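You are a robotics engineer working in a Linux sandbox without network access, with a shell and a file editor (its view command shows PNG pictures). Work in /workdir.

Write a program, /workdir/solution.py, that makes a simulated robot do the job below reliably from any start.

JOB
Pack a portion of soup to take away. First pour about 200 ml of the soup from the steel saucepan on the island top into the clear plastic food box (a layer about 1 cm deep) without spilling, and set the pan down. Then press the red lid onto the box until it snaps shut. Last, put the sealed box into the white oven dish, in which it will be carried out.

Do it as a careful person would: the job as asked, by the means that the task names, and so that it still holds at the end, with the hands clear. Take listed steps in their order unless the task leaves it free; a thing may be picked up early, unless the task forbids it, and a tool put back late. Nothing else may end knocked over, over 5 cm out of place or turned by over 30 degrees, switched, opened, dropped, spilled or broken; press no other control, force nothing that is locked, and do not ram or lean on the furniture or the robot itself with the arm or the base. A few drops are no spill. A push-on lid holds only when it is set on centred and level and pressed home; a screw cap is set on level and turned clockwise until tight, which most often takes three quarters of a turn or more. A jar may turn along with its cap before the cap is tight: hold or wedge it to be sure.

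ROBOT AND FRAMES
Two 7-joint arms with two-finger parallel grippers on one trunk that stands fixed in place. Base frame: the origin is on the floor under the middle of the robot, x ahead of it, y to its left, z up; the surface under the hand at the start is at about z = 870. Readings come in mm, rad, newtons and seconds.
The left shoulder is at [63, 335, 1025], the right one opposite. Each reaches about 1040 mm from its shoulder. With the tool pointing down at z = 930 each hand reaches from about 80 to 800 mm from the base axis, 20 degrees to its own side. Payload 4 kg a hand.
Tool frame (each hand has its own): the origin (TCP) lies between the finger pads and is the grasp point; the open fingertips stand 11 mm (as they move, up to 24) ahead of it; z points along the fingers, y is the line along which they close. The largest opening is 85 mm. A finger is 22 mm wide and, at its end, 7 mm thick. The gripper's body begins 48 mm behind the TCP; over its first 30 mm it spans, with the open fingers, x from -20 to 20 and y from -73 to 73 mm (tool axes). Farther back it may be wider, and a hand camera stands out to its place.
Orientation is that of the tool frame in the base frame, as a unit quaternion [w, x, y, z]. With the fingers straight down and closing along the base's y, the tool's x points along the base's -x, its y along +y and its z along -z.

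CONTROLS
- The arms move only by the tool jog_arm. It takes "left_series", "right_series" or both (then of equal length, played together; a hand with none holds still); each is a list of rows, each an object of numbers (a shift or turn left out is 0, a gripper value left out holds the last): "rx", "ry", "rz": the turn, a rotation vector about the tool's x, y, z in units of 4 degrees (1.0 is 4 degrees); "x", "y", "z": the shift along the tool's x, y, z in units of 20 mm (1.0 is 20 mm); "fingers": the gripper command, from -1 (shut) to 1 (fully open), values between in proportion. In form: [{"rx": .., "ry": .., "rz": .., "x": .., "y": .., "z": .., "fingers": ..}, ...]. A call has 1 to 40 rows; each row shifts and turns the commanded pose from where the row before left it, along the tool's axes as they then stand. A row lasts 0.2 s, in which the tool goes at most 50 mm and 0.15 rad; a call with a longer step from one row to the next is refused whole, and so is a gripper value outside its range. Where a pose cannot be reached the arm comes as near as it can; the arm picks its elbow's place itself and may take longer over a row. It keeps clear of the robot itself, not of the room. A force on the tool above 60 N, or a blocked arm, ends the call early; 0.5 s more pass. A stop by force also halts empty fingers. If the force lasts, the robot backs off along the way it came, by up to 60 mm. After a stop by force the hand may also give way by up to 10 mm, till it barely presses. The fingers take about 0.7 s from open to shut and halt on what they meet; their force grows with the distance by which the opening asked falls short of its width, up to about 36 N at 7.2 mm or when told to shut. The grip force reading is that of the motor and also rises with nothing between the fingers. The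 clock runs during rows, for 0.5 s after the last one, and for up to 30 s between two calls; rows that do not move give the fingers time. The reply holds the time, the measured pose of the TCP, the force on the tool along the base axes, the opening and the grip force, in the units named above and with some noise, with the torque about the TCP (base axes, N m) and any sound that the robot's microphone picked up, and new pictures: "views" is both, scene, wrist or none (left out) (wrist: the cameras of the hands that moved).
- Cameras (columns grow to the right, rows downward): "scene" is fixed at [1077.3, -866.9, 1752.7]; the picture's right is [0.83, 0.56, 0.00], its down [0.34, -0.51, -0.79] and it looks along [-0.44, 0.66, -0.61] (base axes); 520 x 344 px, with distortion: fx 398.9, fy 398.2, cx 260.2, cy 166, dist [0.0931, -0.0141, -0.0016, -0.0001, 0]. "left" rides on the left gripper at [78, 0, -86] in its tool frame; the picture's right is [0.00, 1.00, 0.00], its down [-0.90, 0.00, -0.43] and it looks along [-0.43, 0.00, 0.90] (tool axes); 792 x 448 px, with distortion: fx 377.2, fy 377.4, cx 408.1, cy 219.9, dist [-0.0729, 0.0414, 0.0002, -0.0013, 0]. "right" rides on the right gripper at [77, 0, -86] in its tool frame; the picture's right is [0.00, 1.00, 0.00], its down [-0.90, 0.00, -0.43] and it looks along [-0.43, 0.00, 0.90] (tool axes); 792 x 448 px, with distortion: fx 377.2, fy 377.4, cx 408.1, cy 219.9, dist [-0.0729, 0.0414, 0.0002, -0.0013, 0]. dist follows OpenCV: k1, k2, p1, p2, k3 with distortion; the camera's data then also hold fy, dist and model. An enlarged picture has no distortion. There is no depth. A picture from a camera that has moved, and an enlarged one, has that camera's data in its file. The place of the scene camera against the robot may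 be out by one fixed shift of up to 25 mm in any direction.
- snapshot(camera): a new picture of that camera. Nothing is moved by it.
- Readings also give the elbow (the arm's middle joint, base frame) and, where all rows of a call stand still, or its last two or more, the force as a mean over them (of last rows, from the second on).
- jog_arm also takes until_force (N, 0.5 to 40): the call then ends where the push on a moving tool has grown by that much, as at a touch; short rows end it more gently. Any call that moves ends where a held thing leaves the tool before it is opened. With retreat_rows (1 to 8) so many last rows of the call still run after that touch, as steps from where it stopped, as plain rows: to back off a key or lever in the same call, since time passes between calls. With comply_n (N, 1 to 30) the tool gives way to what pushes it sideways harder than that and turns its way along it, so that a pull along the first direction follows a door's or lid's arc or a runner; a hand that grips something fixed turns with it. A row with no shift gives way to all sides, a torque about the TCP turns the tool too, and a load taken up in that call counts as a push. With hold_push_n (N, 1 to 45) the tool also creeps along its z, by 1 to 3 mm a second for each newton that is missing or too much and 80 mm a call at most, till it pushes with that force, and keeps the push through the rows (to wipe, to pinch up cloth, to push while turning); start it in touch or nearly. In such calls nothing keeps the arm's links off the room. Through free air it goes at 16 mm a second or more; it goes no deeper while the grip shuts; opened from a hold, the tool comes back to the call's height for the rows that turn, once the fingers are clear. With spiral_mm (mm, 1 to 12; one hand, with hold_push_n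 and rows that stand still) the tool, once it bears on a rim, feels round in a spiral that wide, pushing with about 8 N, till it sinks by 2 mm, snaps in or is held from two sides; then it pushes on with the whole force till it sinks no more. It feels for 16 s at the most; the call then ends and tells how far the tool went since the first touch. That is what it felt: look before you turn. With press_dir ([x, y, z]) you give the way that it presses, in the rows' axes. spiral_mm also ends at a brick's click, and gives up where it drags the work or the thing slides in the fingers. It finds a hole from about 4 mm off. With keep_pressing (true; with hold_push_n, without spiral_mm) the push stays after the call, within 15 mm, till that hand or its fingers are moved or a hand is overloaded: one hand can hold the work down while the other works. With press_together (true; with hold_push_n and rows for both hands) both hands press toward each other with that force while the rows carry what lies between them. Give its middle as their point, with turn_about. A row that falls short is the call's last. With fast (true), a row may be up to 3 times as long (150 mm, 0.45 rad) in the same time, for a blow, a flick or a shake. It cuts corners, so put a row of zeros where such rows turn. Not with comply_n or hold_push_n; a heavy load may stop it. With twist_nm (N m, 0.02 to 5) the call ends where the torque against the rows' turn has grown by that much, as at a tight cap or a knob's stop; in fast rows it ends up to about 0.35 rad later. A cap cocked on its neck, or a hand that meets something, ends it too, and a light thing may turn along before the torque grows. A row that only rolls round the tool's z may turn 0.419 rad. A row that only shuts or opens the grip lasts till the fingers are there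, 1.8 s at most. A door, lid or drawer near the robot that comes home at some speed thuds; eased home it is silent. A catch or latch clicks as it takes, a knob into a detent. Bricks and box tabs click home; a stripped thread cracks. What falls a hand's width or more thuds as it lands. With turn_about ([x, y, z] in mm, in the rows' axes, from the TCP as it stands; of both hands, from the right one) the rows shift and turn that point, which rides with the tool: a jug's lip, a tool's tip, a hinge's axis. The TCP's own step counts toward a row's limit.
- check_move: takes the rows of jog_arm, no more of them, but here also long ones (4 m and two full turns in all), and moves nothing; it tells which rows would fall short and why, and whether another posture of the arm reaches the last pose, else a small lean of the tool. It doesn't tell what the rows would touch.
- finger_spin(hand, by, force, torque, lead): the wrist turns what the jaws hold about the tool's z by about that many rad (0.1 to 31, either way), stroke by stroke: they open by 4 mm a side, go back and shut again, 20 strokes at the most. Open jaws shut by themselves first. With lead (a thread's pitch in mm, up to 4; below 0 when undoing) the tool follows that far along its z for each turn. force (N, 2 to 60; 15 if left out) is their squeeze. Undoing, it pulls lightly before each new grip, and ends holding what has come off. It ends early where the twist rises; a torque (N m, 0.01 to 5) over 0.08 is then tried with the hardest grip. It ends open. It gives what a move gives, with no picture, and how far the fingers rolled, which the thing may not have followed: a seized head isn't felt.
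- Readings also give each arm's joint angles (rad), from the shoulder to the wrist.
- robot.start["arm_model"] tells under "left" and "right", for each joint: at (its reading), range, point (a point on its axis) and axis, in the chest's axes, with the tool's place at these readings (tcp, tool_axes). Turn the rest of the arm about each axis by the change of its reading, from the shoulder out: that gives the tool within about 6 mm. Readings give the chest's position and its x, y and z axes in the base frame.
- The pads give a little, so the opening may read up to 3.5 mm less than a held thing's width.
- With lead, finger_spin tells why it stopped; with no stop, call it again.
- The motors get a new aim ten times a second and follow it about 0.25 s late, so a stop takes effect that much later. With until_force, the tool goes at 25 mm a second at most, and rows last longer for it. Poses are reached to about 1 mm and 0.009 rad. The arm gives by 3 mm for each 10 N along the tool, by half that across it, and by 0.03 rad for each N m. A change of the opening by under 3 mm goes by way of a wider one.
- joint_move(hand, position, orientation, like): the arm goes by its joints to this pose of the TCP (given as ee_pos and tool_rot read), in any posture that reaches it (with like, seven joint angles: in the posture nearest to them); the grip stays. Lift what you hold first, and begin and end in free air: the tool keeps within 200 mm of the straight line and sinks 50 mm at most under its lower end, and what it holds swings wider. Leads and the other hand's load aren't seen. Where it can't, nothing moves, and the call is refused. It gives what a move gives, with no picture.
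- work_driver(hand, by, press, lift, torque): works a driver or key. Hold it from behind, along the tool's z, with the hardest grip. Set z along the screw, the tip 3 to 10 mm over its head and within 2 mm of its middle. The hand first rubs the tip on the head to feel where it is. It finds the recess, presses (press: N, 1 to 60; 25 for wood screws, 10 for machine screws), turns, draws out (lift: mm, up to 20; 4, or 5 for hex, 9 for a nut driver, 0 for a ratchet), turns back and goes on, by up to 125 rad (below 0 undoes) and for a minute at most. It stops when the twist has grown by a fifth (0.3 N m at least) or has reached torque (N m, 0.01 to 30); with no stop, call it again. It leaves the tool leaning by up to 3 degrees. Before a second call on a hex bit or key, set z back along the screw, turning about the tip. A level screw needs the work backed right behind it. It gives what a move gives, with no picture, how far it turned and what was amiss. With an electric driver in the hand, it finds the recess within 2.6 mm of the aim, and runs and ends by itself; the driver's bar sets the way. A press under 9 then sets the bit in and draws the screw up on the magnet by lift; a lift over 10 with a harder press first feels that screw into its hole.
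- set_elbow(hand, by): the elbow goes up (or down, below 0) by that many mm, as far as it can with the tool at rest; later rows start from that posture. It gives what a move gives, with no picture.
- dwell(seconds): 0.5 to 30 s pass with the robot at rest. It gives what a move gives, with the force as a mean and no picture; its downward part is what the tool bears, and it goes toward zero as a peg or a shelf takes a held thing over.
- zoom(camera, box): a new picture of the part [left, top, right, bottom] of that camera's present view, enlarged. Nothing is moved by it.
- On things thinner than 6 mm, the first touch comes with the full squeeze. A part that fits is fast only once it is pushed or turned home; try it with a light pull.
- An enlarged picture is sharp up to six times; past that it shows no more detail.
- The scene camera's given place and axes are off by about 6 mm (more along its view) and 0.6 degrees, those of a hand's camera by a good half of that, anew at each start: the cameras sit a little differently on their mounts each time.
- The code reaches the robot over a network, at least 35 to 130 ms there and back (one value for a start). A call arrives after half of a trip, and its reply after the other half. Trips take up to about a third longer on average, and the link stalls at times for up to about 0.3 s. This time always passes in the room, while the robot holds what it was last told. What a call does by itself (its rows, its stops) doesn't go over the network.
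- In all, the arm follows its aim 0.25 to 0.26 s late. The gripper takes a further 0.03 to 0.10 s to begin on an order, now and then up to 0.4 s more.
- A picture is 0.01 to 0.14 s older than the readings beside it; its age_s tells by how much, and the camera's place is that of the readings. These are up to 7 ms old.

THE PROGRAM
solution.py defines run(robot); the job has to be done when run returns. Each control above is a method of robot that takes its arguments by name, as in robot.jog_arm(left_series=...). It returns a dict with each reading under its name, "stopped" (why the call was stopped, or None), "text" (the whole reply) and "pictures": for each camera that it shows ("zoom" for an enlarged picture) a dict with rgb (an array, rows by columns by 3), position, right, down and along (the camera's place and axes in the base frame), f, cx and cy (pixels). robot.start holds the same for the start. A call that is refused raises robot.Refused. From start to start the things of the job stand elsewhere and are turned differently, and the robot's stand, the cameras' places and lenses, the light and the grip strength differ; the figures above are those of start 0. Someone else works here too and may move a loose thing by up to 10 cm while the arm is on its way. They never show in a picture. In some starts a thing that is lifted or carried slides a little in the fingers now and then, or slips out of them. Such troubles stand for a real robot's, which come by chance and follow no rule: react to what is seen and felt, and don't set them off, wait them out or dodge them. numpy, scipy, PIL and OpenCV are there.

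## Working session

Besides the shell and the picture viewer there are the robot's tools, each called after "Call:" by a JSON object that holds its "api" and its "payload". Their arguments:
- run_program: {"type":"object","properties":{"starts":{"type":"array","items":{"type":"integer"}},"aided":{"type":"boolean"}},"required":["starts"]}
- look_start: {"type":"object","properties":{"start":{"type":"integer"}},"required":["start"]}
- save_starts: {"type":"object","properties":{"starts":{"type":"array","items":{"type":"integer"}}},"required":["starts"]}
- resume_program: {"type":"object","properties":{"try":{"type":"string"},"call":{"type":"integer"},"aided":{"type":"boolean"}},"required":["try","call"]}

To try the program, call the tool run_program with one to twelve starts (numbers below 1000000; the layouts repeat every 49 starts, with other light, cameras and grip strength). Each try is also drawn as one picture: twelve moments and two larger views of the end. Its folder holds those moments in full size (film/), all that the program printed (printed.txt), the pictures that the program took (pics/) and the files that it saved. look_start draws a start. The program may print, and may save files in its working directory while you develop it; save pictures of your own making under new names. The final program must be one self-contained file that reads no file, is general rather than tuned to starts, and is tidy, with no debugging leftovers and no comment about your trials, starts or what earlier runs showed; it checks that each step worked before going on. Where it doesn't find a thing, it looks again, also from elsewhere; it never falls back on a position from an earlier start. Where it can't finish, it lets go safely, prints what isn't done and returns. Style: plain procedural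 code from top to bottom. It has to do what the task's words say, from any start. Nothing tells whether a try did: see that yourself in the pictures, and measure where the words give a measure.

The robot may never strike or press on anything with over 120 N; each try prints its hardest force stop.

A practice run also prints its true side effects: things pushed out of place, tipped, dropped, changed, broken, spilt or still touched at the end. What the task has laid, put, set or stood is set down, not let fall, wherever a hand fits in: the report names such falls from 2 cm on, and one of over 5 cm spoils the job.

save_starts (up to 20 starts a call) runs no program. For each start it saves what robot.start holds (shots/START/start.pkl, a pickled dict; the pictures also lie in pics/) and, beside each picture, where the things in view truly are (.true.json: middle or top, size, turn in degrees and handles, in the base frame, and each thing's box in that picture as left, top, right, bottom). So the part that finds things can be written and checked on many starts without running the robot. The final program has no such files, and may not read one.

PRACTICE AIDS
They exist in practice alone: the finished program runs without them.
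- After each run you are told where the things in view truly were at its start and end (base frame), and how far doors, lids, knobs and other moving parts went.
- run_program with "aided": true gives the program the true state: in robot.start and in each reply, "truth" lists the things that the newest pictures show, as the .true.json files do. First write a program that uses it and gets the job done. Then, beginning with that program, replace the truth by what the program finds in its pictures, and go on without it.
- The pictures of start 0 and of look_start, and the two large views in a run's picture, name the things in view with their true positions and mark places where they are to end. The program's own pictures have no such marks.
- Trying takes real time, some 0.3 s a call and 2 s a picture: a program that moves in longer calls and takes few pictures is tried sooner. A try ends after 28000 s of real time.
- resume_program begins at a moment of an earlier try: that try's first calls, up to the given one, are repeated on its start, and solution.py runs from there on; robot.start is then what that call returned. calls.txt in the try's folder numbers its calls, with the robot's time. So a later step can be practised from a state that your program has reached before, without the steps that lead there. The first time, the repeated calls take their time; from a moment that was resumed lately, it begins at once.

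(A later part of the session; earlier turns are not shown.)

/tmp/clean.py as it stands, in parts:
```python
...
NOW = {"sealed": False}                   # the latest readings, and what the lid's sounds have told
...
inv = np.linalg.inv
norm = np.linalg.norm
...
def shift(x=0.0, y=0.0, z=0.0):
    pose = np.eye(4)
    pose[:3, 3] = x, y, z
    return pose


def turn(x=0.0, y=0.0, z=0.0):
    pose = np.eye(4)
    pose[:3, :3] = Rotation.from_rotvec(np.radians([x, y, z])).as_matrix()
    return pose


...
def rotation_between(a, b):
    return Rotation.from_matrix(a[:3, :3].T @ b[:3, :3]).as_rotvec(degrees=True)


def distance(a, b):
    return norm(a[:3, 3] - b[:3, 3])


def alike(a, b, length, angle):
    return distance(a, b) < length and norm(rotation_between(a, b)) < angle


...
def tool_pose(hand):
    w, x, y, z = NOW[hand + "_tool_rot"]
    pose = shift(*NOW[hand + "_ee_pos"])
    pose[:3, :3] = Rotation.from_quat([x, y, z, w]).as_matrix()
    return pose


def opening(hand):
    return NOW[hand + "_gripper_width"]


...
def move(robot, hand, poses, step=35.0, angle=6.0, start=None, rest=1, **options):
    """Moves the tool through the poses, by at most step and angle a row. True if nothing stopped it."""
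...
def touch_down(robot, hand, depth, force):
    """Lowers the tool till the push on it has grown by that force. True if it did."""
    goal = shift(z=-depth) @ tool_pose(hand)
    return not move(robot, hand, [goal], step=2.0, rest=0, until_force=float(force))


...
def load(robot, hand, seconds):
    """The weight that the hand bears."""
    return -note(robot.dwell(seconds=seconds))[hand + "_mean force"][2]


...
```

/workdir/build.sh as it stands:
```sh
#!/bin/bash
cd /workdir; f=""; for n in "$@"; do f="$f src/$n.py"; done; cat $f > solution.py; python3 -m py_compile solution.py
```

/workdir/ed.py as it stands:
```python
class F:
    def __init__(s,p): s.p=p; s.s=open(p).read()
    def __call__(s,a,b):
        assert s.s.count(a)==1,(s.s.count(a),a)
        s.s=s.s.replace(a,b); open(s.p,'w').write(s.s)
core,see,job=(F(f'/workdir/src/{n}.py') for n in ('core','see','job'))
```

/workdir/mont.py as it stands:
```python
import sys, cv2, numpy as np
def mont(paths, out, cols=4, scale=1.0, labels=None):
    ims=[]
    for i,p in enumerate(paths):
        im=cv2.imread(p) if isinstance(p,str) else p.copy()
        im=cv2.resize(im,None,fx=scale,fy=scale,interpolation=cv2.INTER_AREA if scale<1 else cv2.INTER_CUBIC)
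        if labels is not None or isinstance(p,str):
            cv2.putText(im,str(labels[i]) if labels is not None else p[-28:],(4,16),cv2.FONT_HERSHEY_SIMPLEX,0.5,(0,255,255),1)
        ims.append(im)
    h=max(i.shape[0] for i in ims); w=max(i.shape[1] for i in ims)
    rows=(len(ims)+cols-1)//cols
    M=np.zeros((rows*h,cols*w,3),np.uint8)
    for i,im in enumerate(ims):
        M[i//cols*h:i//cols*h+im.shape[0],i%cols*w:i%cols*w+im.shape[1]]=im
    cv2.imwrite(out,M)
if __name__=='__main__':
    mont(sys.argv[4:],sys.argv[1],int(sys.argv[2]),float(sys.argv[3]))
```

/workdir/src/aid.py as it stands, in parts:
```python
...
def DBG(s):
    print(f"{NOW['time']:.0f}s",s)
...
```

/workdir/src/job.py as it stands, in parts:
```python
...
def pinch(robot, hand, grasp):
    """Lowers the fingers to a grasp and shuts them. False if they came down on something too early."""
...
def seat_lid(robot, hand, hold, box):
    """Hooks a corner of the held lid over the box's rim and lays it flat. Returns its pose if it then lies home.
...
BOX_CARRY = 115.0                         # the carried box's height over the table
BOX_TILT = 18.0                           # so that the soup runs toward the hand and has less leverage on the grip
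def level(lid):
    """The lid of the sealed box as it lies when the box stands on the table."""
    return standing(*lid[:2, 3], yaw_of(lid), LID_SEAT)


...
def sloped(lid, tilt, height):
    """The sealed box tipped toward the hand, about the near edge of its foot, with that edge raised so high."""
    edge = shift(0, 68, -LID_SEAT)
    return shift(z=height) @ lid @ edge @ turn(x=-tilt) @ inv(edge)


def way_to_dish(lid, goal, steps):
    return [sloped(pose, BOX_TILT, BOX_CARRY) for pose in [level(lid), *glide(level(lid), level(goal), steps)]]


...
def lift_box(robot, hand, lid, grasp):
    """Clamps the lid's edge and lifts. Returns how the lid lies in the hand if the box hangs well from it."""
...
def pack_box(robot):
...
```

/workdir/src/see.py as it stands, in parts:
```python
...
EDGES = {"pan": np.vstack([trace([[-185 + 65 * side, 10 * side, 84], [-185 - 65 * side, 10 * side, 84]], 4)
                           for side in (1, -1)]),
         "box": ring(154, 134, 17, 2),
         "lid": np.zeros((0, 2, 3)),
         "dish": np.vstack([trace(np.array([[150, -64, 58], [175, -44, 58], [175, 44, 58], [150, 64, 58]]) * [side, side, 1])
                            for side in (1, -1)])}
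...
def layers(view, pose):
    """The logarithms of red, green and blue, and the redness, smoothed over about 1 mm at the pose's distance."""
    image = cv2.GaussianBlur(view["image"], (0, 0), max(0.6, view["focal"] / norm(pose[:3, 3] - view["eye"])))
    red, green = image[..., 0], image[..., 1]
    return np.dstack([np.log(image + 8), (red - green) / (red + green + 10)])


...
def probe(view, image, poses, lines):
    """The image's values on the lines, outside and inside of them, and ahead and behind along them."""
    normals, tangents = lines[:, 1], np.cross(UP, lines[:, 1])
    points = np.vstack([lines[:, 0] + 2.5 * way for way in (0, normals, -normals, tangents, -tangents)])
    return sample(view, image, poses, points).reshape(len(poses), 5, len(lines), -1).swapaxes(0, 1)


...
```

```bash
cd /workdir && python3 - <<'E'
from ed import *
see('''def evidence(view, image, name, poses):''','''def pale_edge(view, image, poses, lines):
    """How clearly the image changes across the lines, where that isn't the edge of something as dark as a finger."""
    _, outer, inner, ahead, behind = probe(view, image, poses, lines)
    edge = np.tanh((norm((outer - inner)[..., :3], axis=-1) - norm((ahead - behind)[..., :3], axis=-1)) / 0.25)
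    return edge * np.clip(2 + 3 * (inner - outer)[..., 0], 0, 1)


def evidence(view, image, name, poses):''')
see('''    The lid and the soup end where the red ends. Pan, box and dish show a bright rim, and edges that
    aren't those of a black finger.
''','''    The lid and the soup end where the red ends. Pan, box and dish show a bright rim and further edges.
''')
see('''    _, outer, inner, ahead, behind = probe(view, image, poses, EDGES[name])
    edge = np.tanh((norm((outer - inner)[..., :3], axis=-1) - norm((ahead - behind)[..., :3], axis=-1)) / 0.25)
    support = np.hstack([ridge, edge * np.clip(2 + 3 * (inner - outer)[..., 0], 0, 1)]) / 2
''','''    support = np.hstack([ridge, pale_edge(view, image, poses, EDGES[name])]) / 2
''')
see('''    """The pan turned so that its handle lies where the view shows it."""''','''    """The pan turned so that its handle lies where the view shows both of its edges, above all near the wall."""''')
see('''    return poses[np.nansum(evidence(view, layers(view, pan), "pan", poses), axis=1).argmax()]
''','''    outward, inward = np.hsplit(pale_edge(view, layers(view, pan), poses, EDGES["pan"]), 2)
    votes = np.nan_to_num(np.minimum(outward, inward[:, ::-1]))
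    return poses[np.argmax(votes @ np.linspace(1, 0, votes.shape[1]))]
''')
E
grep -v cand runs/050_start21/printed.txt | sed -n '/pressed to/,$p' | cut -c1-200 | head -60; for s in 4 2 11 32 35 28; do echo; echo $s; grep -E "clamped|box weight|carried|touched at.*\[|released|pack plan|hold lid" runs/050_start$s/printed.txt | cut -c1-200; done
```

```text
256s pressed to 957.5 F [-2.2, -0.5, 17.1]
262s   view right az 0 station (80, 400) cost 0.00
262s found lid [ 604.2 -237.5  915.7] 25 #26 err [ 3.4  4.5 -4.8] rot [ 0.5  0.5 -0.4]
271s   view left az 0 station (80, 400) cost 0.00
271s found dish [727.8 129.4 870. ] 83 #27 err [ 4.6 -1.2  0. ] rot [0.  0.  0.1]
271s pack plan left goal [-30.  -2.] 0 [-0.1  0.7 -1.1  1.7 -0.3  0.  -0.6]
278s     measured lid q 0.83
278s   measure lid #28 err [-0.2 -2.7 -4.5] rot [ 0.3 -0.2 -0.2]
280s     measured lid q 0.79
280s   measure lid #29 err [-1.3 -4.7 -4.2] rot [ 0.9 -0.   1.3]
287s clamped 20.0
294s     held lid q 0.30
294s    hold lid change [0. 0. 0.] [0. 0. 0.] #30 err [-5.   8.6 38.9] rot [-18.3   0.    0.2]
294s box weight 2.82 w 16.7 [0.27, 0.12, 0.0] sag [0. 0. 0.]
304s released F [-0.3, -0.4, 0.4] None
316s   view right az 0 station (80, 400) cost 0.00
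316s found lid [ 616.1 -255.8  915.8] 26 #31 err [ 3.8  5.1 -4.7] rot [0.8 0.7 0.4]
325s   view left az 0 station (80, 400) cost 0.00
325s found dish [729.6 129.1 870. ] 83 #32 err [ 4.5 -3.   0. ] rot [0.  0.  0.2]
325s pack plan left goal [-30.  -2.] 0 [-0.1  0.7 -1.   1.7 -0.8  0.  -0.2]
333s     measured lid q 0.82
333s   measure lid #33 err [-0.4 -1.4 -3.5] rot [ 0.8 -0.5  0.5]
335s     measured lid q 0.80
335s   measure lid #34 err [-1.7 -3.2 -4.2] rot [ 0.4 -0.5  1.5]
342s clamped 20.3
349s     held lid q 0.73
349s    hold lid change [ 4.2 -1.  -8.7] [ 5.  -0.4  1.4] #35 err [ 0.4 -1.3 -2.8] rot [-12.9   0.1   1.6]
349s box weight 3.64 w 20.2 [0.25, 0.16, 0.01] sag [ 5.  -0.4  1.4]
356s HEARD pop
372s   view right az 0 station (80, 400) cost 0.00
381s   view right az 0 station (80, 400) cost 0.00
391s   view left az 0 station (80, 400) cost 0.00
399s   view right az 0 station (65, 580) cost 0.15
407s   view left az 0 station (65, 400) cost 0.15
411s   view left az 0 station (80, 400) cost 0.00
420s   view right az 0 station (65, 580) cost 0.15
425s   view right az 0 station (80, 400) cost 0.00
433s   view left az 0 station (65, 580) cost 0.15
438s   view left az 0 station (65, 400) cost 0.15
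448s   view right az 0 station (65, 580) cost 0.15
456s   view left az 0 station (80, 400) cost 0.00
460s   view left az 0 station (65, 580) cost 0.15
464s   view left az 0 station (80, 400) cost 0.00
469s   view left az 0 station (65, 400) cost 0.15
478s   view right az 0 station (65, 580) cost 0.15
481s   view right az 0 station (80, 400) cost 0.00
490s   view left az 0 station (65, 580) cost 0.15
495s refused right it found no way there; nothing moved
498s   view right az 30 station (50, 580) cost 0.34
Not done: putting the box into the dish (the lid was not found).
cpu 25.33328621

4
184s    hold lid change [ 9.1 -2.4  3.2] [-2.3  0.4 -0.2] #19 err [ 4.7 -2.1  1.6] rot [ 1.9  7.6 -0.6]
266s pack plan left goal [ 0. -2.] 0 [-0.1  0.8 -0.6  1.1 -0.6  1.6  0.4]
280s clamped 20.4
287s    hold lid change [ 3.7 -2.   1.2] [ 0.4 -0.7  1.2] #28 err [ 2.  -1.9  2.4] rot [-17.9  -0.6   1.8]
287s box weight 3.75 w 20.4 [0.22, -0.18, 0.03] sag [ 0.4 -0.7  1.2]
298s    hold lid change [ 0.4 -2.2 -0.9] [0.5 0.4 0.1] #29 err [ 2.8 -4.3  2.8] rot [-18.   -0.1   1.6]
298s carried True None w 19.9 [0.08, 0.3, -0.01]
305s box touched at 16.5 [ 5.4 -0.1 -0.3] [-0.4, 0.0, -3.2] [0.14, 0.22, 0.0]
313s released F [2.7, -0.6, 3.5] None

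2
172s    hold lid change [ 2.  -3.7  0.6] [-0.6 -0.4  1.4] #18 err [-0.5 -2.5 -0. ] rot [3.4 6.6 1.5]
258s pack plan right goal [ 0. -2.] -0 [-0.6  0.8 -0.7  1.4 -0.5  1.8  0.6]
277s clamped 20.5
284s    hold lid change [-2.8 -1.9 -2.6] [ 0.2  0.1 -0.9] #27 err [-0.5 -3.8 -2. ] rot [-18.5   0.3  -0.9]
284s box weight 3.77 w 20.5 [-0.28, -0.15, 0.0] sag [ 0.2  0.1 -0.9]
292s    hold lid change [-0.2 -1.4 -0.7] [ 0.   0.1 -0. ] #28 err [-0.2 -5.3 -2.5] rot [-18.1   0.1  -1.1]
292s carried True None w 20.5 [-0.3, 0.07, 0.02]
300s box touched at 11.6 [6.1 0.4 0.1] [0.9, 0.4, -3.3] [-0.23, 0.05, 0.02]
307s released F [1.8, 7.0, 4.1] None

11
190s    hold lid change [4.2 0.8 0.8] [-0.6  0.9  0.5] #21 err [3.2 1.  1.6] rot [3.8 8.1 0.2]
271s pack plan left goal [ 0. -2.] -0 [-0.1  0.4 -0.4  1.9 -1.2  1.   0.6]
290s clamped 20.3
297s    hold lid change [2.2 0.1 4.4] [-3.5 -0.   0. ] #30 err [-1.2 -0.3  1.2] rot [-21.5  -0.2   0.6]
297s box weight 3.54 w 20.3 [0.26, 0.0, -0.03] sag [-3.5 -0.   0. ]
306s    hold lid change [-9.  -0.9 -1.5] [-0.5  0.2  0.3] #31 err [-9.9 -1.   0.6] rot [-18.4   0.2   0.6]
306s carried True None w 20.3 [0.12, 0.23, 0.02]
314s box touched at 18.0 [ 5.5 -0.1 -0.1] [0.5, -0.3, -2.3] [0.07, 0.09, -0.01]
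321s released F [2.6, -3.7, 3.6] None

32
258s    hold lid change [-5.9  4.5  1.9] [-1.6  1.8  0.2] #25 err [-6.5  5.3  3.2] rot [3.1 8.5 0.1]
271s    hold lid change [ 2.5  0.  -3. ] [2.2 0.4 3.3] #27 err [-4.5  5.5 -0.4] rot [7.1 7.4 2.7]
287s    hold lid change [-4.4 -5.9 -4.9] [ 3.5 -1.9 -3.8] #29 err [-8.3 -2.1  2.7] rot [ 8.1  3.3 -1. ]
294s    hold lid change [-0.4 -0.2 -0.5] [ 0.2 -0.   0.1] #31 err [-8.2 -2.9  2.1] rot [ 0.7 -0.2 -0.5]
378s    hold lid change [-3.   1.3 -0.8] [ 0.5 -0.9 -0.4] #38 err [-3.9  1.3  1.1] rot [ 4.8  6.5 -0.6]
471s pack plan left goal [30. -0.] 90 [ 0.1  0.6  0.2  1.4  2.  -1.6  0.6]
491s clamped 20.4
498s    hold lid change [ 1.7 -2.5  1.5] [-0.6  1.1 -0.9] #47 err [ 2.7 -2.6  1. ] rot [-19.   1.  -1.]
498s box weight 3.77 w 20.4 [0.33, -0.05, -0.02] sag [-0.6  1.1 -0.9]
509s    hold lid change [ 6.1 -1.2 -1.3] [-0.3  0.1 -0.6] #48 err [ 8.5 -3.7  1.1] rot [-18.3   0.6  -1.4]
509s carried True None w 20.4 [-0.05, 0.29, -0.01]
516s box touched at 17.8 [ 5.4 -0.2  0.2] [-0.5, 0.0, -2.8] [-0.07, 0.25, 0.02]
524s released F [4.7, 1.4, 5.7] None

35
220s    hold lid change [-7.4 -0.5  1.7] [-1.1  1.1  0.6] #26 err [-7.4  0.1  2.3] rot [3.4 8.  0.4]
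298s pack plan right goal [-30.   0.] -90 [-0.3  0.5 -0.   1.6  2.1 -1.5 -2.5]
319s clamped 19.8
326s    hold lid change [-3.4 -1.1 -4.6] [ 1.1  0.7 -1.1] #34 err [-0.4 -3.1 -3.4] rot [-17.1   0.5  -1.6]
326s box weight 3.72 w 19.8 [-0.27, 0.08, 0.01] sag [ 1.1  0.7 -1.1]
337s    hold lid change [ 1.2 -0.9 -0.2] [-0.6 -0.6  0.2] #35 err [ 1.6 -3.9 -3.5] rot [-18.6  -0.4  -0.5]
337s carried True None w 19.8 [0.08, 0.31, -0.01]
345s box touched at 11.3 [ 5.8 -0.  -0.2] [-0.4, 0.1, -3.1] [0.07, 0.26, -0.03]
352s released F [2.7, -0.8, 4.3] None

28
385s    hold lid change [-3.8  1.9 -0. ] [-0.   0.2 -0.2] #38 err [-3.6  2.6  1. ] rot [ 4.1  7.8 -0.3]
466s pack plan left goal [ 0. -2.] 0 [-0.2  0.7 -0.1  1.3 -0.9  1.6  0.5]
481s clamped 20.6
488s    hold lid change [ 4.2 -1.2  0.2] [-0.  -0.4  0.9] #47 err [ 2.4 -1.8  0.9] rot [-18.6  -0.4   1.9]
488s box weight 3.62 w 20.0 [0.29, -0.07, 0.01] sag [-0.  -0.4  0.9]
495s    hold lid change [-0.2 -0.6 -0.9] [ 0.2  0.2 -0.2] #48 err [ 1.4 -1.8  1.4] rot [-17.6   0.3   1. ]
495s carried True None w 20.0 [0.26, 0.18, -0.01]
503s box touched at 13.8 [ 5.6 -0.5  0.3] [0.3, 0.3, -2.4] [0.17, 0.09, 0.02]
510s released F [0.9, -2.8, 2.4] None
```

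```bash
cd /workdir && ls runs/050_start21 runs/050_start21/film | head -90 | tr '\n' ' '; grep -n -E " 3(4[89]|5[0-9]|6[0-5])\.[0-9]" runs/050_start21/calls.txt | cut -c1-220; python3 - <<'E'
import pickle
for k in (35,36,37,39):
    d=pickle.load(open(f'/workdir/runs/050_start21/log{k:03d}.pkl','rb'))
    print(k,d['tag'],d['seen'],{n:(t['centre'],t['tilt'],t['yaw']) for n,t in d['truth'].items() if n in('lid','food box')}, d['now']['left_finger_force'])
E
```

```text
runs/050_start21: calls.txt film film.png log001.pkl log002.pkl log003.pkl log004.pkl log005.pkl log006.pkl log007.pkl log008.pkl log009.pkl log010.pkl log011.pkl log012.pkl log013.pkl log014.pkl log015.pkl log016.pkl log017.pkl log018.pkl log019.pkl log020.pkl log021.pkl log022.pkl log023.pkl log024.pkl log025.pkl log026.pkl log027.pkl log028.pkl log029.pkl log030.pkl log031.pkl log032.pkl log033.pkl log034.pkl log035.pkl log036.pkl log037.pkl log038.pkl log039.pkl log040.pkl log041.pkl log042.pkl log043.pkl log044.pkl log045.pkl log046.pkl log047.pkl log048.pkl log049.pkl log050.pkl log051.pkl log052.pkl log053.pkl log054.pkl log055.pkl pics printed.txt solution.py  runs/050_start21/film: 00_0s.png 01_20s.png 02_36s.png 03_65s.png 04_92s.png 05_120s.png 06_159s.png 07_201s.png 08_260s.png 09_356s.png 10_420s.png 11_502s.png 161:161 348.9 s dwell
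162:162 349.1 s snapshot
163:163 355.7 s jog_arm
164:164 356.5 s jog_arm
35 hold lid ['saucepan', 'food box', 'oven dish', 'lid'] {'food box': ([613.0, -255.0, 943.0], 14, -153.0), 'lid': ([610.0, -249.0, 972.0], 14, -153.0)} 22.1
36 pick lid ['saucepan', 'food box', 'oven dish'] {'food box': ([657.0, 136.0, 945.0], 28, -139.0), 'lid': ([610.0, -249.0, 972.0], 14, -153.0)} 14.4
37 pick lid ['saucepan', 'food box', 'oven dish'] {'food box': ([657.0, 136.0, 945.0], 28, -139.0), 'lid': ([610.0, -249.0, 972.0], 14, -153.0)} 13.5
39 pick lid ['saucepan', 'food box', 'oven dish', 'lid'] {'food box': ([657.0, 136.0, 945.0], 28, -139.0), 'lid': ([794.0, 68.0, 928.0], 147, -105.0)} 0.0
```

```bash
cd /workdir && python3 - <<'E'
import pickle,cv2
from mont import mont
ims=[cv2.resize(cv2.imread('runs/050_start21/film/09_356s.png'),(792,524))]
for k in (30,35,39):
    d=pickle.load(open(f'/workdir/runs/050_start21/log{k:03d}.pkl','rb'))
    ims.append(d['pic']['rgb'][...,::-1].copy())
mont(ims,'view/a.png',2,0.9)
E
```

```text
(no output)
```

View /workdir/view/a.png

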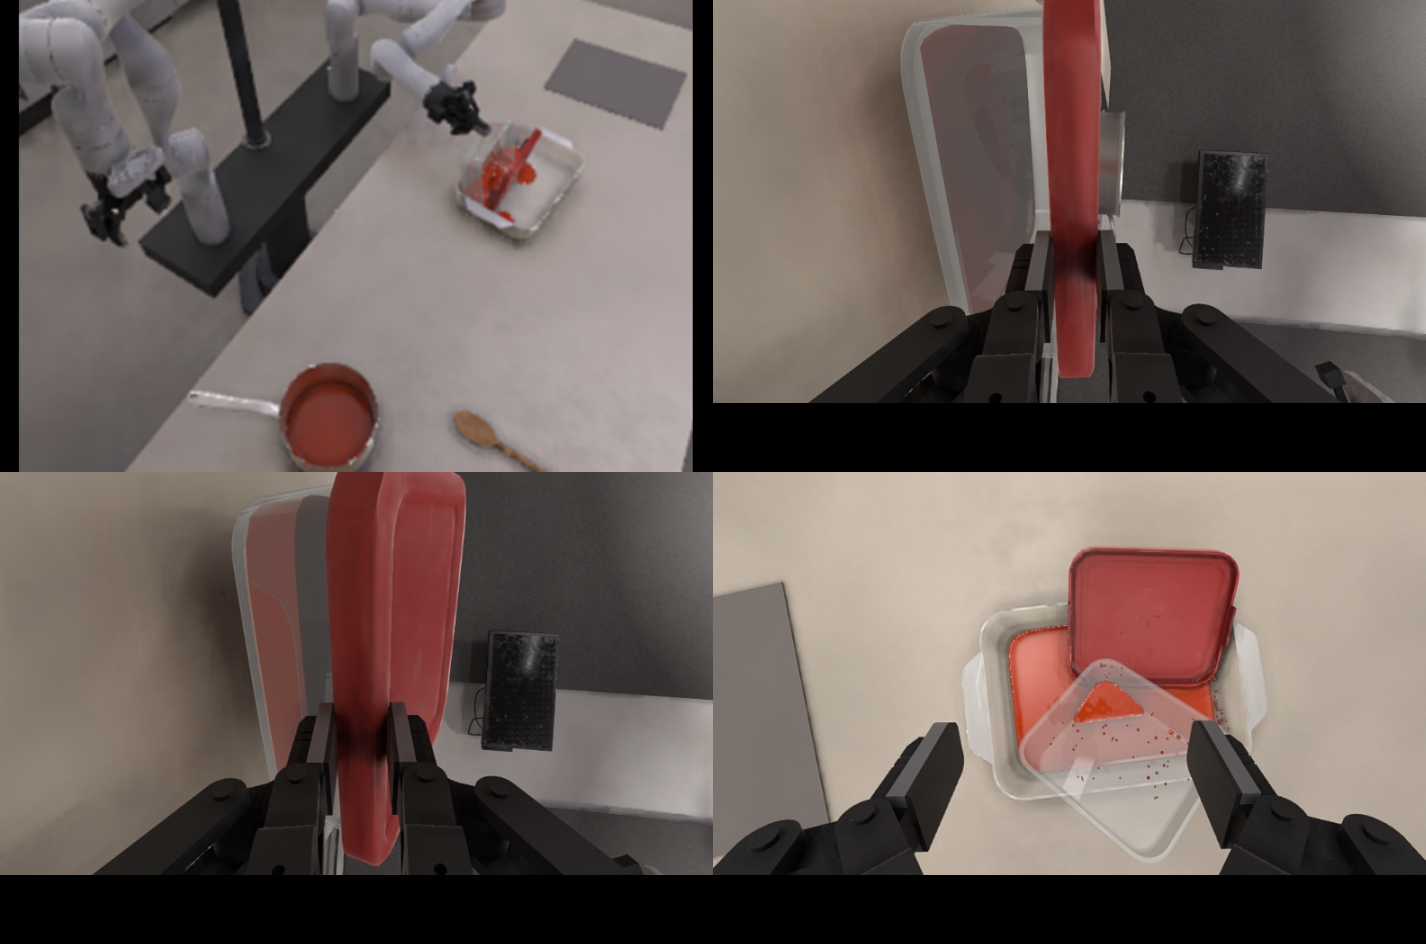

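```bash
cd /workdir && export MALLOC_TRIM_THRESHOLD_=1000000000 MALLOC_MMAP_THRESHOLD_=1000000000 OMP_NUM_THREADS=1 OPENBLAS_NUM_THREADS=1 && python3 - <<'E'
from ed import *
core('''def glide(a, b, steps):
    """Evenly spaced poses that lead from a (left out) to b."""
    way, rotation = b[:3, 3] - a[:3, 3], rotation_between(a, b)
    return [shift(*way * k / steps) @ a @ turn(*rotation * k / steps) for k in range(1, steps + 1)]
''','''def between(a, b, share):
    return shift(*(b - a)[:3, 3] * share) @ a @ turn(*rotation_between(a, b) * share)


def glide(a, b, steps):
    """Evenly spaced poses that lead from a (left out) to b."""
    return [between(a, b, k / steps) for k in range(1, steps + 1)]


def glide_gently(a, b, steps):
    """Poses that lead from a (left out) to b, starting and ending slowly."""
    return [between(a, b, (1 - np.cos(np.pi * k / steps)) / 2) for k in range(1, steps + 1)]
''')
core('''    for k in range(paths.shape[1]):
        alive''','''    wrist_bend = np.full(len(joints), 0.5)
    for k in range(paths.shape[1]):
        alive''')
core('''        if k == 0:
            first = joints.copy()
    score = np.where(ease > least, 1 + 2 * np.minimum(ease, 0.4) - 0.025 * np.abs(first - present).sum(1), -np.inf)
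    score, first = score.reshape(len(paths), -1), first.reshape(len(paths), -1, 7)
''','''        wrist_bend = np.minimum(wrist_bend, np.abs(joints[:, 5]))
        if k == 0:
            first = joints.copy()
    score = 1 + 2 * np.minimum(ease, 0.4) + 0.6 * wrist_bend * (paths.shape[1] > 1) - 0.025 * np.abs(first - present).sum(1)
    score, first = np.where(ease > least, score, -np.inf).reshape(len(paths), -1), first.reshape(len(paths), -1, 7)
''')
job('''        touch_down(robot, hand, 40, 1.5)
        DBG(f"pinch at {tool_pose(hand)[2, 3] - grasp[2, 3]:.1f}")
        if tool_pose(hand)[2, 3] < grasp[2, 3] + 10:''','''        touch_down(robot, hand, 44, 1.5)
        DBG(f"pinch at {tool_pose(hand)[2, 3] - grasp[2, 3]:.1f}")
        if tool_pose(hand)[2, 3] < grasp[2, 3] + 14:''')
job('''def way_to_dish(lid, goal, steps):
    return [sloped(pose, BOX_TILT, BOX_CARRY) for pose in [level(lid), *glide(level(lid), level(goal), steps)]]
''','''def aloft(lid):
    return sloped(level(lid), BOX_TILT, BOX_CARRY)
''')
job('''                     *way_to_dish(start, goal, 4), sloped(goal, -6, 14)]''','''                     *map(aloft, [start, *glide(start, goal, 4)]), sloped(goal, -6, 14)]''')
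job('''def lift_box(robot, hand, lid, grasp):
    """Clamps the lid's edge and lifts. Returns how the lid lies in the hand if the box hangs well from it."""''','''def lift_box(robot, hand, lid, grasp, most_sag):
    """Clamps the lid's edge, tips the box and lifts it. Returns how the lid lies in the hand if the box hangs well."""''')
job('''    route = [lid @ shift(0, -8, -2), sloped(lid, 10, -2), sloped(lid, BOX_TILT, 30)]
    move(robot, hand, [pose @ grasp for pose in route], step=3, angle=1.5)
    weight = load(robot, hand, 2)
''','''    route = [*glide_gently(lid @ shift(0, -8, -3), sloped(lid, 12, -3), 14),
             *glide_gently(sloped(lid, 12, -3), sloped(lid, BOX_TILT, 20), 14)]
    move(robot, hand, [pose @ grasp for pose in route], step=4)
    weight = load(robot, hand, 2)
''')
job('''    if weight > 3.0 and alike(hold, inv(grasp), 25, 6):''','''    if weight > 3.0 and opening(hand) > width - 2 and rotation_between(inv(grasp), hold)[0] < most_sag:''')
job('''        route = way_to_dish(tool_pose(hand) @ hold @ inv(sloped(np.eye(4), BOX_TILT, 0)), end, 8)
        arrived = move(robot, hand, [pose @ inv(hold) for pose in route], step=15, angle=3)
''','''        steps = int(np.clip(max(distance(start, end) / 14, norm(rotation_between(start, end)) / 4), 14, 36))
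        route = [aloft(pose) @ inv(hold) for pose in glide_gently(start, end, steps)]
        move(robot, hand, glide_gently(tool_pose(hand), aloft(start) @ inv(hold), 9), rest=0)
        arrived = move(robot, hand, route, step=48, angle=8)
''')
job('''    for end in (goal, lid):
        steps''','''    for start, end in ((lid, goal), (goal, lid)):
        steps''')
job('''step=3, angle=2, rest=0, until_force=1.5)
    DBG(f"box touched''','''step=4, angle=2, rest=0, until_force=1.5)
    DBG(f"box touched''')
job('''def pack_box(robot):
    for _ in range(10):''','''def pack_box(robot):
    for attempt in range(10):''')
job('''lift_box(robot, hand, level(start), grasp)''','''lift_box(robot, hand, level(start), grasp, 2.5 + attempt / 2)''')
a=F('/workdir/src/aid.py')
a('''    print(f"{NOW['time']:.0f}s",s)''','''    open('dbg.txt','a').write(f"{NOW['time']:.0f}s {s}\\n")''')
E
grep -n "32" runs/050_start32/printed.txt | head -0; grep -v cand runs/050_start32/printed.txt | sed -n '/lid plan/,/pressed to/p' | cut -c1-170 | grep -v "view \|measured" ; ./build.sh core see job aid; cat plantest.py | head -30
```

```text
181s lid plan left [ 0.5  0.2  0.2  1.6 -0.   1.3 -0.3]
192s   measure lid #18 err [-0.7  0.4 -1.8] rot [ 0.8 -0.3 -0. ]
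194s   measure lid #19 err [-1.   0.  -1.7] rot [ 0.6 -0.3 -0.1]
200s pinch at 0.5
211s found lid [444.2 260.2 874. ] -1 #20 err [ 1.7 -0.8 -0.6] rot [0.6 1.  0.1]
220s found box [556.2 -39.1 870. ] 112 #21 err [6.5 0.3 0. ] rot [0.  0.  0.1]
220s lid plan left [ 0.6  0.2  0.2  1.6 -0.   1.3 -0.3]
231s   measure lid #22 err [-0.5  0.2 -2.4] rot [-0.1 -0.6  0.4]
233s   measure lid #23 err [-0.7  0.  -2.5] rot [ 0.1 -0.6  0.4]
239s pinch at 1.5
252s   measure box #24 err [-3.4 -3.5  0. ] rot [  0.    0.  -89.4]
258s     held lid q 0.61
258s    hold lid change [-5.9  4.5  1.9] [-1.6  1.8  0.2] #25 err [-6.5  5.3  3.2] rot [3.1 8.5 0.1]
265s lid height 60.8 tcp 967.8
268s   measure box #26 err [-3.4  5.4  0. ] rot [  0.    0.  -89.4]
271s     held lid q 0.69
271s    hold lid change [ 2.5  0.  -3. ] [2.2 0.4 3.3] #27 err [-4.5  5.5 -0.4] rot [7.1 7.4 2.7]
279s lid height 60.4 tcp 967.6
282s   measure box #28 err [-6.  -6.4  0. ] rot [ 0.   0.  -0.1]
287s     held lid q 0.68
287s    hold lid change [-4.4 -5.9 -4.9] [ 3.5 -1.9 -3.8] #29 err [-8.3 -2.1  2.7] rot [ 8.1  3.3 -1. ]
292s lid height 117.9 tcp 1025.2
293s   measure box #30 err [-5.6 -6.7  0. ] rot [0.  0.  0.5]
294s     held lid q 0.67
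294s    hold lid change [-0.4 -0.2 -0.5] [ 0.2 -0.   0.1] #31 err [-8.2 -2.9  2.1] rot [ 0.7 -0.2 -0.5]
298s lid height 93.2 tcp 1000.5
330s found lid [512.4  -8.9 928.5] 121 #34 err [ 6.1 -1.8  0. ] rot [-4.   4.8 -0.2]
340s press from 966.5
349s pressed to 965.1 F [-3.2, -2.5, 31.3]
350s lid plan right [ 0.7  0.3  0.   1.2  0.1  1.5 -1.7]
358s   measure lid #35 err [-0.9 -6.4  1.1] rot [-4.6  5.8  0.7]
360s   measure lid #36 err [-0.7 -5.8  0.8] rot [-5.   5.9  0. ]
366s pinch at -0.2
375s   measure box #37 err [-2.6  0.5  0. ] rot [0. 0. 0.]
378s     held lid q 0.73
378s    hold lid change [-3.   1.3 -0.8] [ 0.5 -0.9 -0.4] #38 err [-3.9  1.3  1.1] rot [ 4.8  6.5 -0.6]
386s lid height 52.4 tcp 959.2
402s HEARD snap
402s press from 959.0
406s pressed to 958.8 F [-2.0, -3.1, 12.2]
import sys,time,json,pickle
exec(open('solution.py').read())
what=sys.argv[1]
def find(r,n): return SEEN[n]
def DBG(s):
    global out; out+=s+'; '
def slide(robot,name,pose,goal,grasps):
    paths = [[shift(z=130) @ pose @ grasp] + [way @ grasp for way in [pose, *glide(pose, goal, 6)]] for grasp in grasps]
    f=best_path(HANDS, paths, np.zeros(len(paths)))
    DBG('SLIDE IMPOSSIBLE' if f is None else f[0][0]); SEEN[name]=goal
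def swing(*a): return True
def set_fingers(*a): pass
for i in (list(map(int,sys.argv[2:])) or range(49)):
    s=pickle.load(open(f'shots/{i}/start.pkl','rb')); note(s)
    for hand in HANDS: MOUNTS[hand] = inv(tool_pose(hand)) @ camera_pose(s["pictures"][hand])
    for t in json.load(open(f'shots/{i}/pics/000_scene.true.json'))['things']: TRUTH[t['name']]=t
    for n in ('pan','box','lid','dish'): SEEN[n]=true_pose(n)
    FOOTING[:]=[SEEN[n][:2,3] for n in SEEN]
    t0=time.time(); out=f'{i} '
    try:
        for k in range(4):
            p=plan_pour(SEEN['pan'],SEEN['box'],[0])
            if p: break
            arrange_for_pouring(None,SEEN['pan'],SEEN['box'])
        out+=f"pour {p[0][0]} yaw {yaw_of(SEEN['pan']):.0f} +{p[2]:.0f} > {wrap(p[3]):.0f} (bearing {bearing(SEEN['box'][:3,3]-SEEN['pan'][:3,3]):.0f} {distance(SEEN['box'],SEEN['pan']):.0f}) "
        SEEN['pan']=SEEN['pan']@turn(z=p[2])
        p=plan_lid(SEEN['lid'],SEEN['box']); out+=f'| lid {p[0][0]} {np.degrees(np.arccos(-p[3][2,2])):.0f} '
        watch(None,OTHER[p[0]],p[2],yaw_of(p[2])-90,[p[2]@shift(z=52)@STANDBY@p[3],p[2]@shift(z=52)@p[3]])
        SEEN['lid']=SEEN['box']@shift(z=52); dish=SEEN['dish']
        for k in range(4):
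```

```bash
cd /workdir && export MALLOC_TRIM_THRESHOLD_=1000000000 MALLOC_MMAP_THRESHOLD_=1000000000 OMP_NUM_THREADS=1 OPENBLAS_NUM_THREADS=1 && grep -c "glide_gently" src/job.py src/core.py && python3 - <<'E'
from ed import *
job('''    if lid is not None and pinch(robot, hand, lid @ grasp) and 9 < opening(hand) < 15:
        seated = seat_lid(robot, hand, inv(grasp), box)
''','''    pinched = lid is not None and pinch(robot, hand, lid @ grasp)
    DBG(f"lid pinched {pinched} w {opening(hand)} {NOW['stopped']}")
    if pinched and 9 < opening(hand) < 15:
        seated = seat_lid(robot, hand, inv(grasp), box)
''')
E
./build.sh core see job aid; (python3 plantest.py a $(seq 0 24) > /tmp/a.txt & python3 plantest.py a $(seq 25 48) > /tmp/b.txt; wait); cat /tmp/a.txt /tmp/b.txt | grep -iE "error|imposs|cannot|no hand|Trace" ; cat /tmp/a.txt /tmp/b.txt | wc -l; head -3 /tmp/a.txt | cut -c1-400
```

```text
src/job.py:4
src/core.py:1
49
0 pour r yaw 46 +60 > 106 (bearing 92 375) | lid l 0 right az -100 (45, 460) cost 0.32; arrange box [0. 0.] twist 90; l; | pack l -88>-39 A (1)
1 twist pan by -40; r; pour r yaw 75 +10 > 95 (bearing 111 324) | lid r 0 left az -75 (45, 460) cost 0.24; arrange box [0. 0.] twist 75; r; | pack l -121>-54 B (3)
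2 pour r yaw -2 +60 > 58 (bearing 106 471) | lid r 0 left az 0 (45, 460) cost 0.00; arrange box [0. 0.] twist 30; l; | pack r 126>79 A (2)
```

Call:
{"api": "run_program", "payload": {"starts": [21,15,22,23,24,26,27,29,30,31,33,44], "aided": true}}

```text
start 21: the program ran to its end; ended at 120 s after 57 calls; force stops 0; side effects: none; picture: runs/051_start21/film.png
truly, at the start (base frame, mm): saucepan middle [570.0, -653.0, 919.0], turned -154.0 degrees; food box middle [741.0, -214.0, 900.0], turned -180.0 degrees; oven dish middle [726.0, 125.0, 900.0], turned 83.0 degrees; lid middle [440.0, 270.0, 883.0], turned 180.0 degrees
truly, at the end (base frame, mm): saucepan middle [570.0, -653.0, 919.0], turned -154.0 degrees; food box middle [794.0, -175.0, 900.0], turned -180.0 degrees; oven dish middle [726.0, 125.0, 900.0], turned 83.0 degrees
Not done: pouring the soup, sealing the box, putting the box into the dish (the box cannot be moved to where it is needed).
cpu 15.988483658

start 15: the program ran to its end; ended at 327 s after 143 calls; force stops 0; side effects: none; picture: runs/051_start15/film.png
truly, at the start (base frame, mm): saucepan middle [463.0, -551.0, 919.0], turned -98.0 degrees; food box middle [430.0, -104.0, 900.0], turned 113.0 degrees; oven dish middle [898.0, 113.0, 900.0], turned 149.0 degrees; lid middle [390.0, 220.0, 883.0], turned 180.0 degrees
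truly, at the end (base frame, mm): saucepan middle [439.0, -535.0, 919.0], turned -118.0 degrees; food box middle [927.0, 99.0, 906.0], turned -122.0 degrees; oven dish middle [898.0, 113.0, 900.0], turned 149.0 degrees
cpu 13.12533194

start 22: the program ran to its end; ended at 407 s after 173 calls; force stops 0; side effects: none; picture: runs/051_start22/film.png
truly, at the start (base frame, mm): saucepan middle [636.0, -491.0, 919.0], turned -155.0 degrees; food box middle [681.0, -57.0, 900.0], turned 95.0 degrees; oven dish middle [881.0, 260.0, 900.0], turned -152.0 degrees; lid middle [390.0, 220.0, 883.0], turned 180.0 degrees
truly, at the end (base frame, mm): saucepan middle [642.0, -489.0, 919.0], turned -154.0 degrees; food box middle [843.0, 295.0, 935.0], turned -152.0 degrees; oven dish middle [881.0, 260.0, 900.0], turned -152.0 degrees
cpu 19.417938773

start 23: the program ran to its end; ended at 308 s after 139 calls; force stops 0; side effects: none; picture: runs/051_start23/film.png
truly, at the start (base frame, mm): saucepan middle [375.0, -612.0, 919.0], turned -106.0 degrees; food box middle [398.0, -288.0, 900.0], turned 30.0 degrees; oven dish middle [799.0, -135.0, 900.0], turned -25.0 degrees; lid middle [340.0, 270.0, 883.0], turned 180.0 degrees
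truly, at the end (base frame, mm): saucepan middle [403.0, -613.0, 919.0], turned -86.0 degrees; food box middle [824.0, -148.0, 906.0], turned 66.0 degrees; oven dish middle [799.0, -135.0, 900.0], turned -25.0 degrees
cpu 13.530833697

start 24: the program ran to its end; ended at 324 s after 145 calls; force stops 0; side effects: none; picture: runs/051_start24/film.png
truly, at the start (base frame, mm): saucepan middle [558.0, -402.0, 919.0], turned 172.0 degrees; food box middle [458.0, -158.0, 900.0], turned -92.0 degrees; oven dish middle [957.0, -223.0, 900.0], turned 172.0 degrees; lid middle [440.0, 220.0, 883.0], turned 180.0 degrees
truly, at the end (base frame, mm): saucepan middle [587.0, -479.0, 919.0], turned -127.0 degrees; food box middle [987.0, -222.0, 906.0], turned -100.0 degrees; oven dish middle [957.0, -223.0, 900.0], turned 172.0 degrees
cpu 13.752099861

start 26: the program ran to its end; ended at 324 s after 151 calls; force stops 1, the hardest at 60 N; side effects: none; picture: runs/051_start26/film.png
truly, at the start (base frame, mm): saucepan middle [604.0, -289.0, 919.0], turned -5.0 degrees; food box middle [502.0, -2.0, 900.0], turned 159.0 degrees; oven dish middle [910.0, 286.0, 900.0], turned -124.0 degrees; lid middle [390.0, 270.0, 883.0], turned 180.0 degrees
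truly, at the end (base frame, mm): saucepan middle [561.0, -348.0, 919.0], turned -62.0 degrees; food box middle [921.0, 286.0, 906.0], turned -126.0 degrees; oven dish middle [910.0, 286.0, 900.0], turned -124.0 degrees
cpu 13.715361786999999

start 27: the program ran to its end; ended at 355 s after 165 calls; force stops 0; side effects: none; picture: runs/051_start27/film.png
truly, at the start (base frame, mm): saucepan middle [551.0, -351.0, 919.0], turned -28.0 degrees; food box middle [431.0, 91.0, 900.0], turned -91.0 degrees; oven dish middle [848.0, 104.0, 900.0], turned -58.0 degrees; lid middle [390.0, 320.0, 883.0], turned 180.0 degrees
truly, at the end (base frame, mm): saucepan middle [533.0, -364.0, 919.0], turned -53.0 degrees; food box middle [776.0, 708.0, 902.0], turned 88.0 degrees; oven dish middle [848.0, 104.0, 900.0], turned -58.0 degrees
cpu 16.685543418

start 29: the program ran to its end; ended at 385 s after 174 calls; force stops 0; side effects: none; picture: runs/051_start29/film.png
truly, at the start (base frame, mm): saucepan middle [485.0, -548.0, 919.0], turned 137.0 degrees; food box middle [501.0, -79.0, 900.0], turned 16.0 degrees; oven dish middle [882.0, 87.0, 900.0], turned 13.0 degrees; lid middle [390.0, 270.0, 883.0], turned 180.0 degrees
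truly, at the end (base frame, mm): saucepan middle [485.0, -549.0, 919.0], turned 138.0 degrees; food box middle [913.0, 86.0, 906.0], turned -75.0 degrees; oven dish middle [882.0, 87.0, 900.0], turned 13.0 degrees
cpu 15.56077732

start 30: the program ran to its end; ended at 415 s after 183 calls; force stops 0; side effects: none; picture: runs/051_start30/film.png
truly, at the start (base frame, mm): saucepan middle [550.0, -429.0, 919.0], turned -63.0 degrees; food box middle [485.0, 31.0, 900.0], turned 174.0 degrees; oven dish middle [1009.0, 5.0, 900.0], turned 64.0 degrees; lid middle [440.0, 270.0, 883.0], turned 180.0 degrees
truly, at the end (base frame, mm): saucepan middle [533.0, -419.0, 919.0], turned -64.0 degrees; food box middle [1011.0, -1.0, 906.0], turned -115.0 degrees; oven dish middle [1009.0, 5.0, 900.0], turned 64.0 degrees
cpu 16.582442880000002

start 31: the program ran to its end; ended at 405 s after 167 calls; force stops 0; side effects: none; picture: runs/051_start31/film.png
truly, at the start (base frame, mm): saucepan middle [503.0, -477.0, 919.0], turned -19.0 degrees; food box middle [489.0, 19.0, 900.0], turned 123.0 degrees; oven dish middle [833.0, -136.0, 900.0], turned -170.0 degrees; lid middle [390.0, 270.0, 883.0], turned 180.0 degrees
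truly, at the end (base frame, mm): saucepan middle [460.0, -516.0, 919.0], turned -65.0 degrees; food box middle [816.0, -142.0, 906.0], turned -170.0 degrees; oven dish middle [833.0, -136.0, 900.0], turned -170.0 degrees
cpu 16.028068691999998

start 33: the program ran to its end; ended at 423 s after 180 calls; force stops 0; side effects: none; picture: runs/051_start33/film.png
truly, at the start (base frame, mm): saucepan middle [439.0, -481.0, 919.0], turned -28.0 degrees; food box middle [535.0, 31.0, 900.0], turned 24.0 degrees; oven dish middle [918.0, -75.0, 900.0], turned 119.0 degrees; lid middle [340.0, 270.0, 883.0], turned 180.0 degrees
truly, at the end (base frame, mm): saucepan middle [401.0, -508.0, 919.0], turned -64.0 degrees; food box middle [940.0, -96.0, 906.0], turned -58.0 degrees; oven dish middle [918.0, -75.0, 900.0], turned 119.0 degrees
cpu 18.276565824

start 44: the program ran to its end; ended at 355 s after 152 calls; force stops 0; side effects: none; picture: runs/051_start44/film.png
truly, at the start (base frame, mm): saucepan middle [367.0, -361.0, 919.0], turned 79.0 degrees; food box middle [444.0, 5.0, 900.0], turned -64.0 degrees; oven dish middle [791.0, 40.0, 900.0], turned 78.0 degrees; lid middle [340.0, 270.0, 883.0], turned 180.0 degrees
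truly, at the end (base frame, mm): saucepan middle [361.0, -365.0, 919.0], turned 78.0 degrees; food box middle [792.0, 83.0, 906.0], turned 169.0 degrees; oven dish middle [791.0, 40.0, 900.0], turned 78.0 degrees
cpu 14.259264768
```

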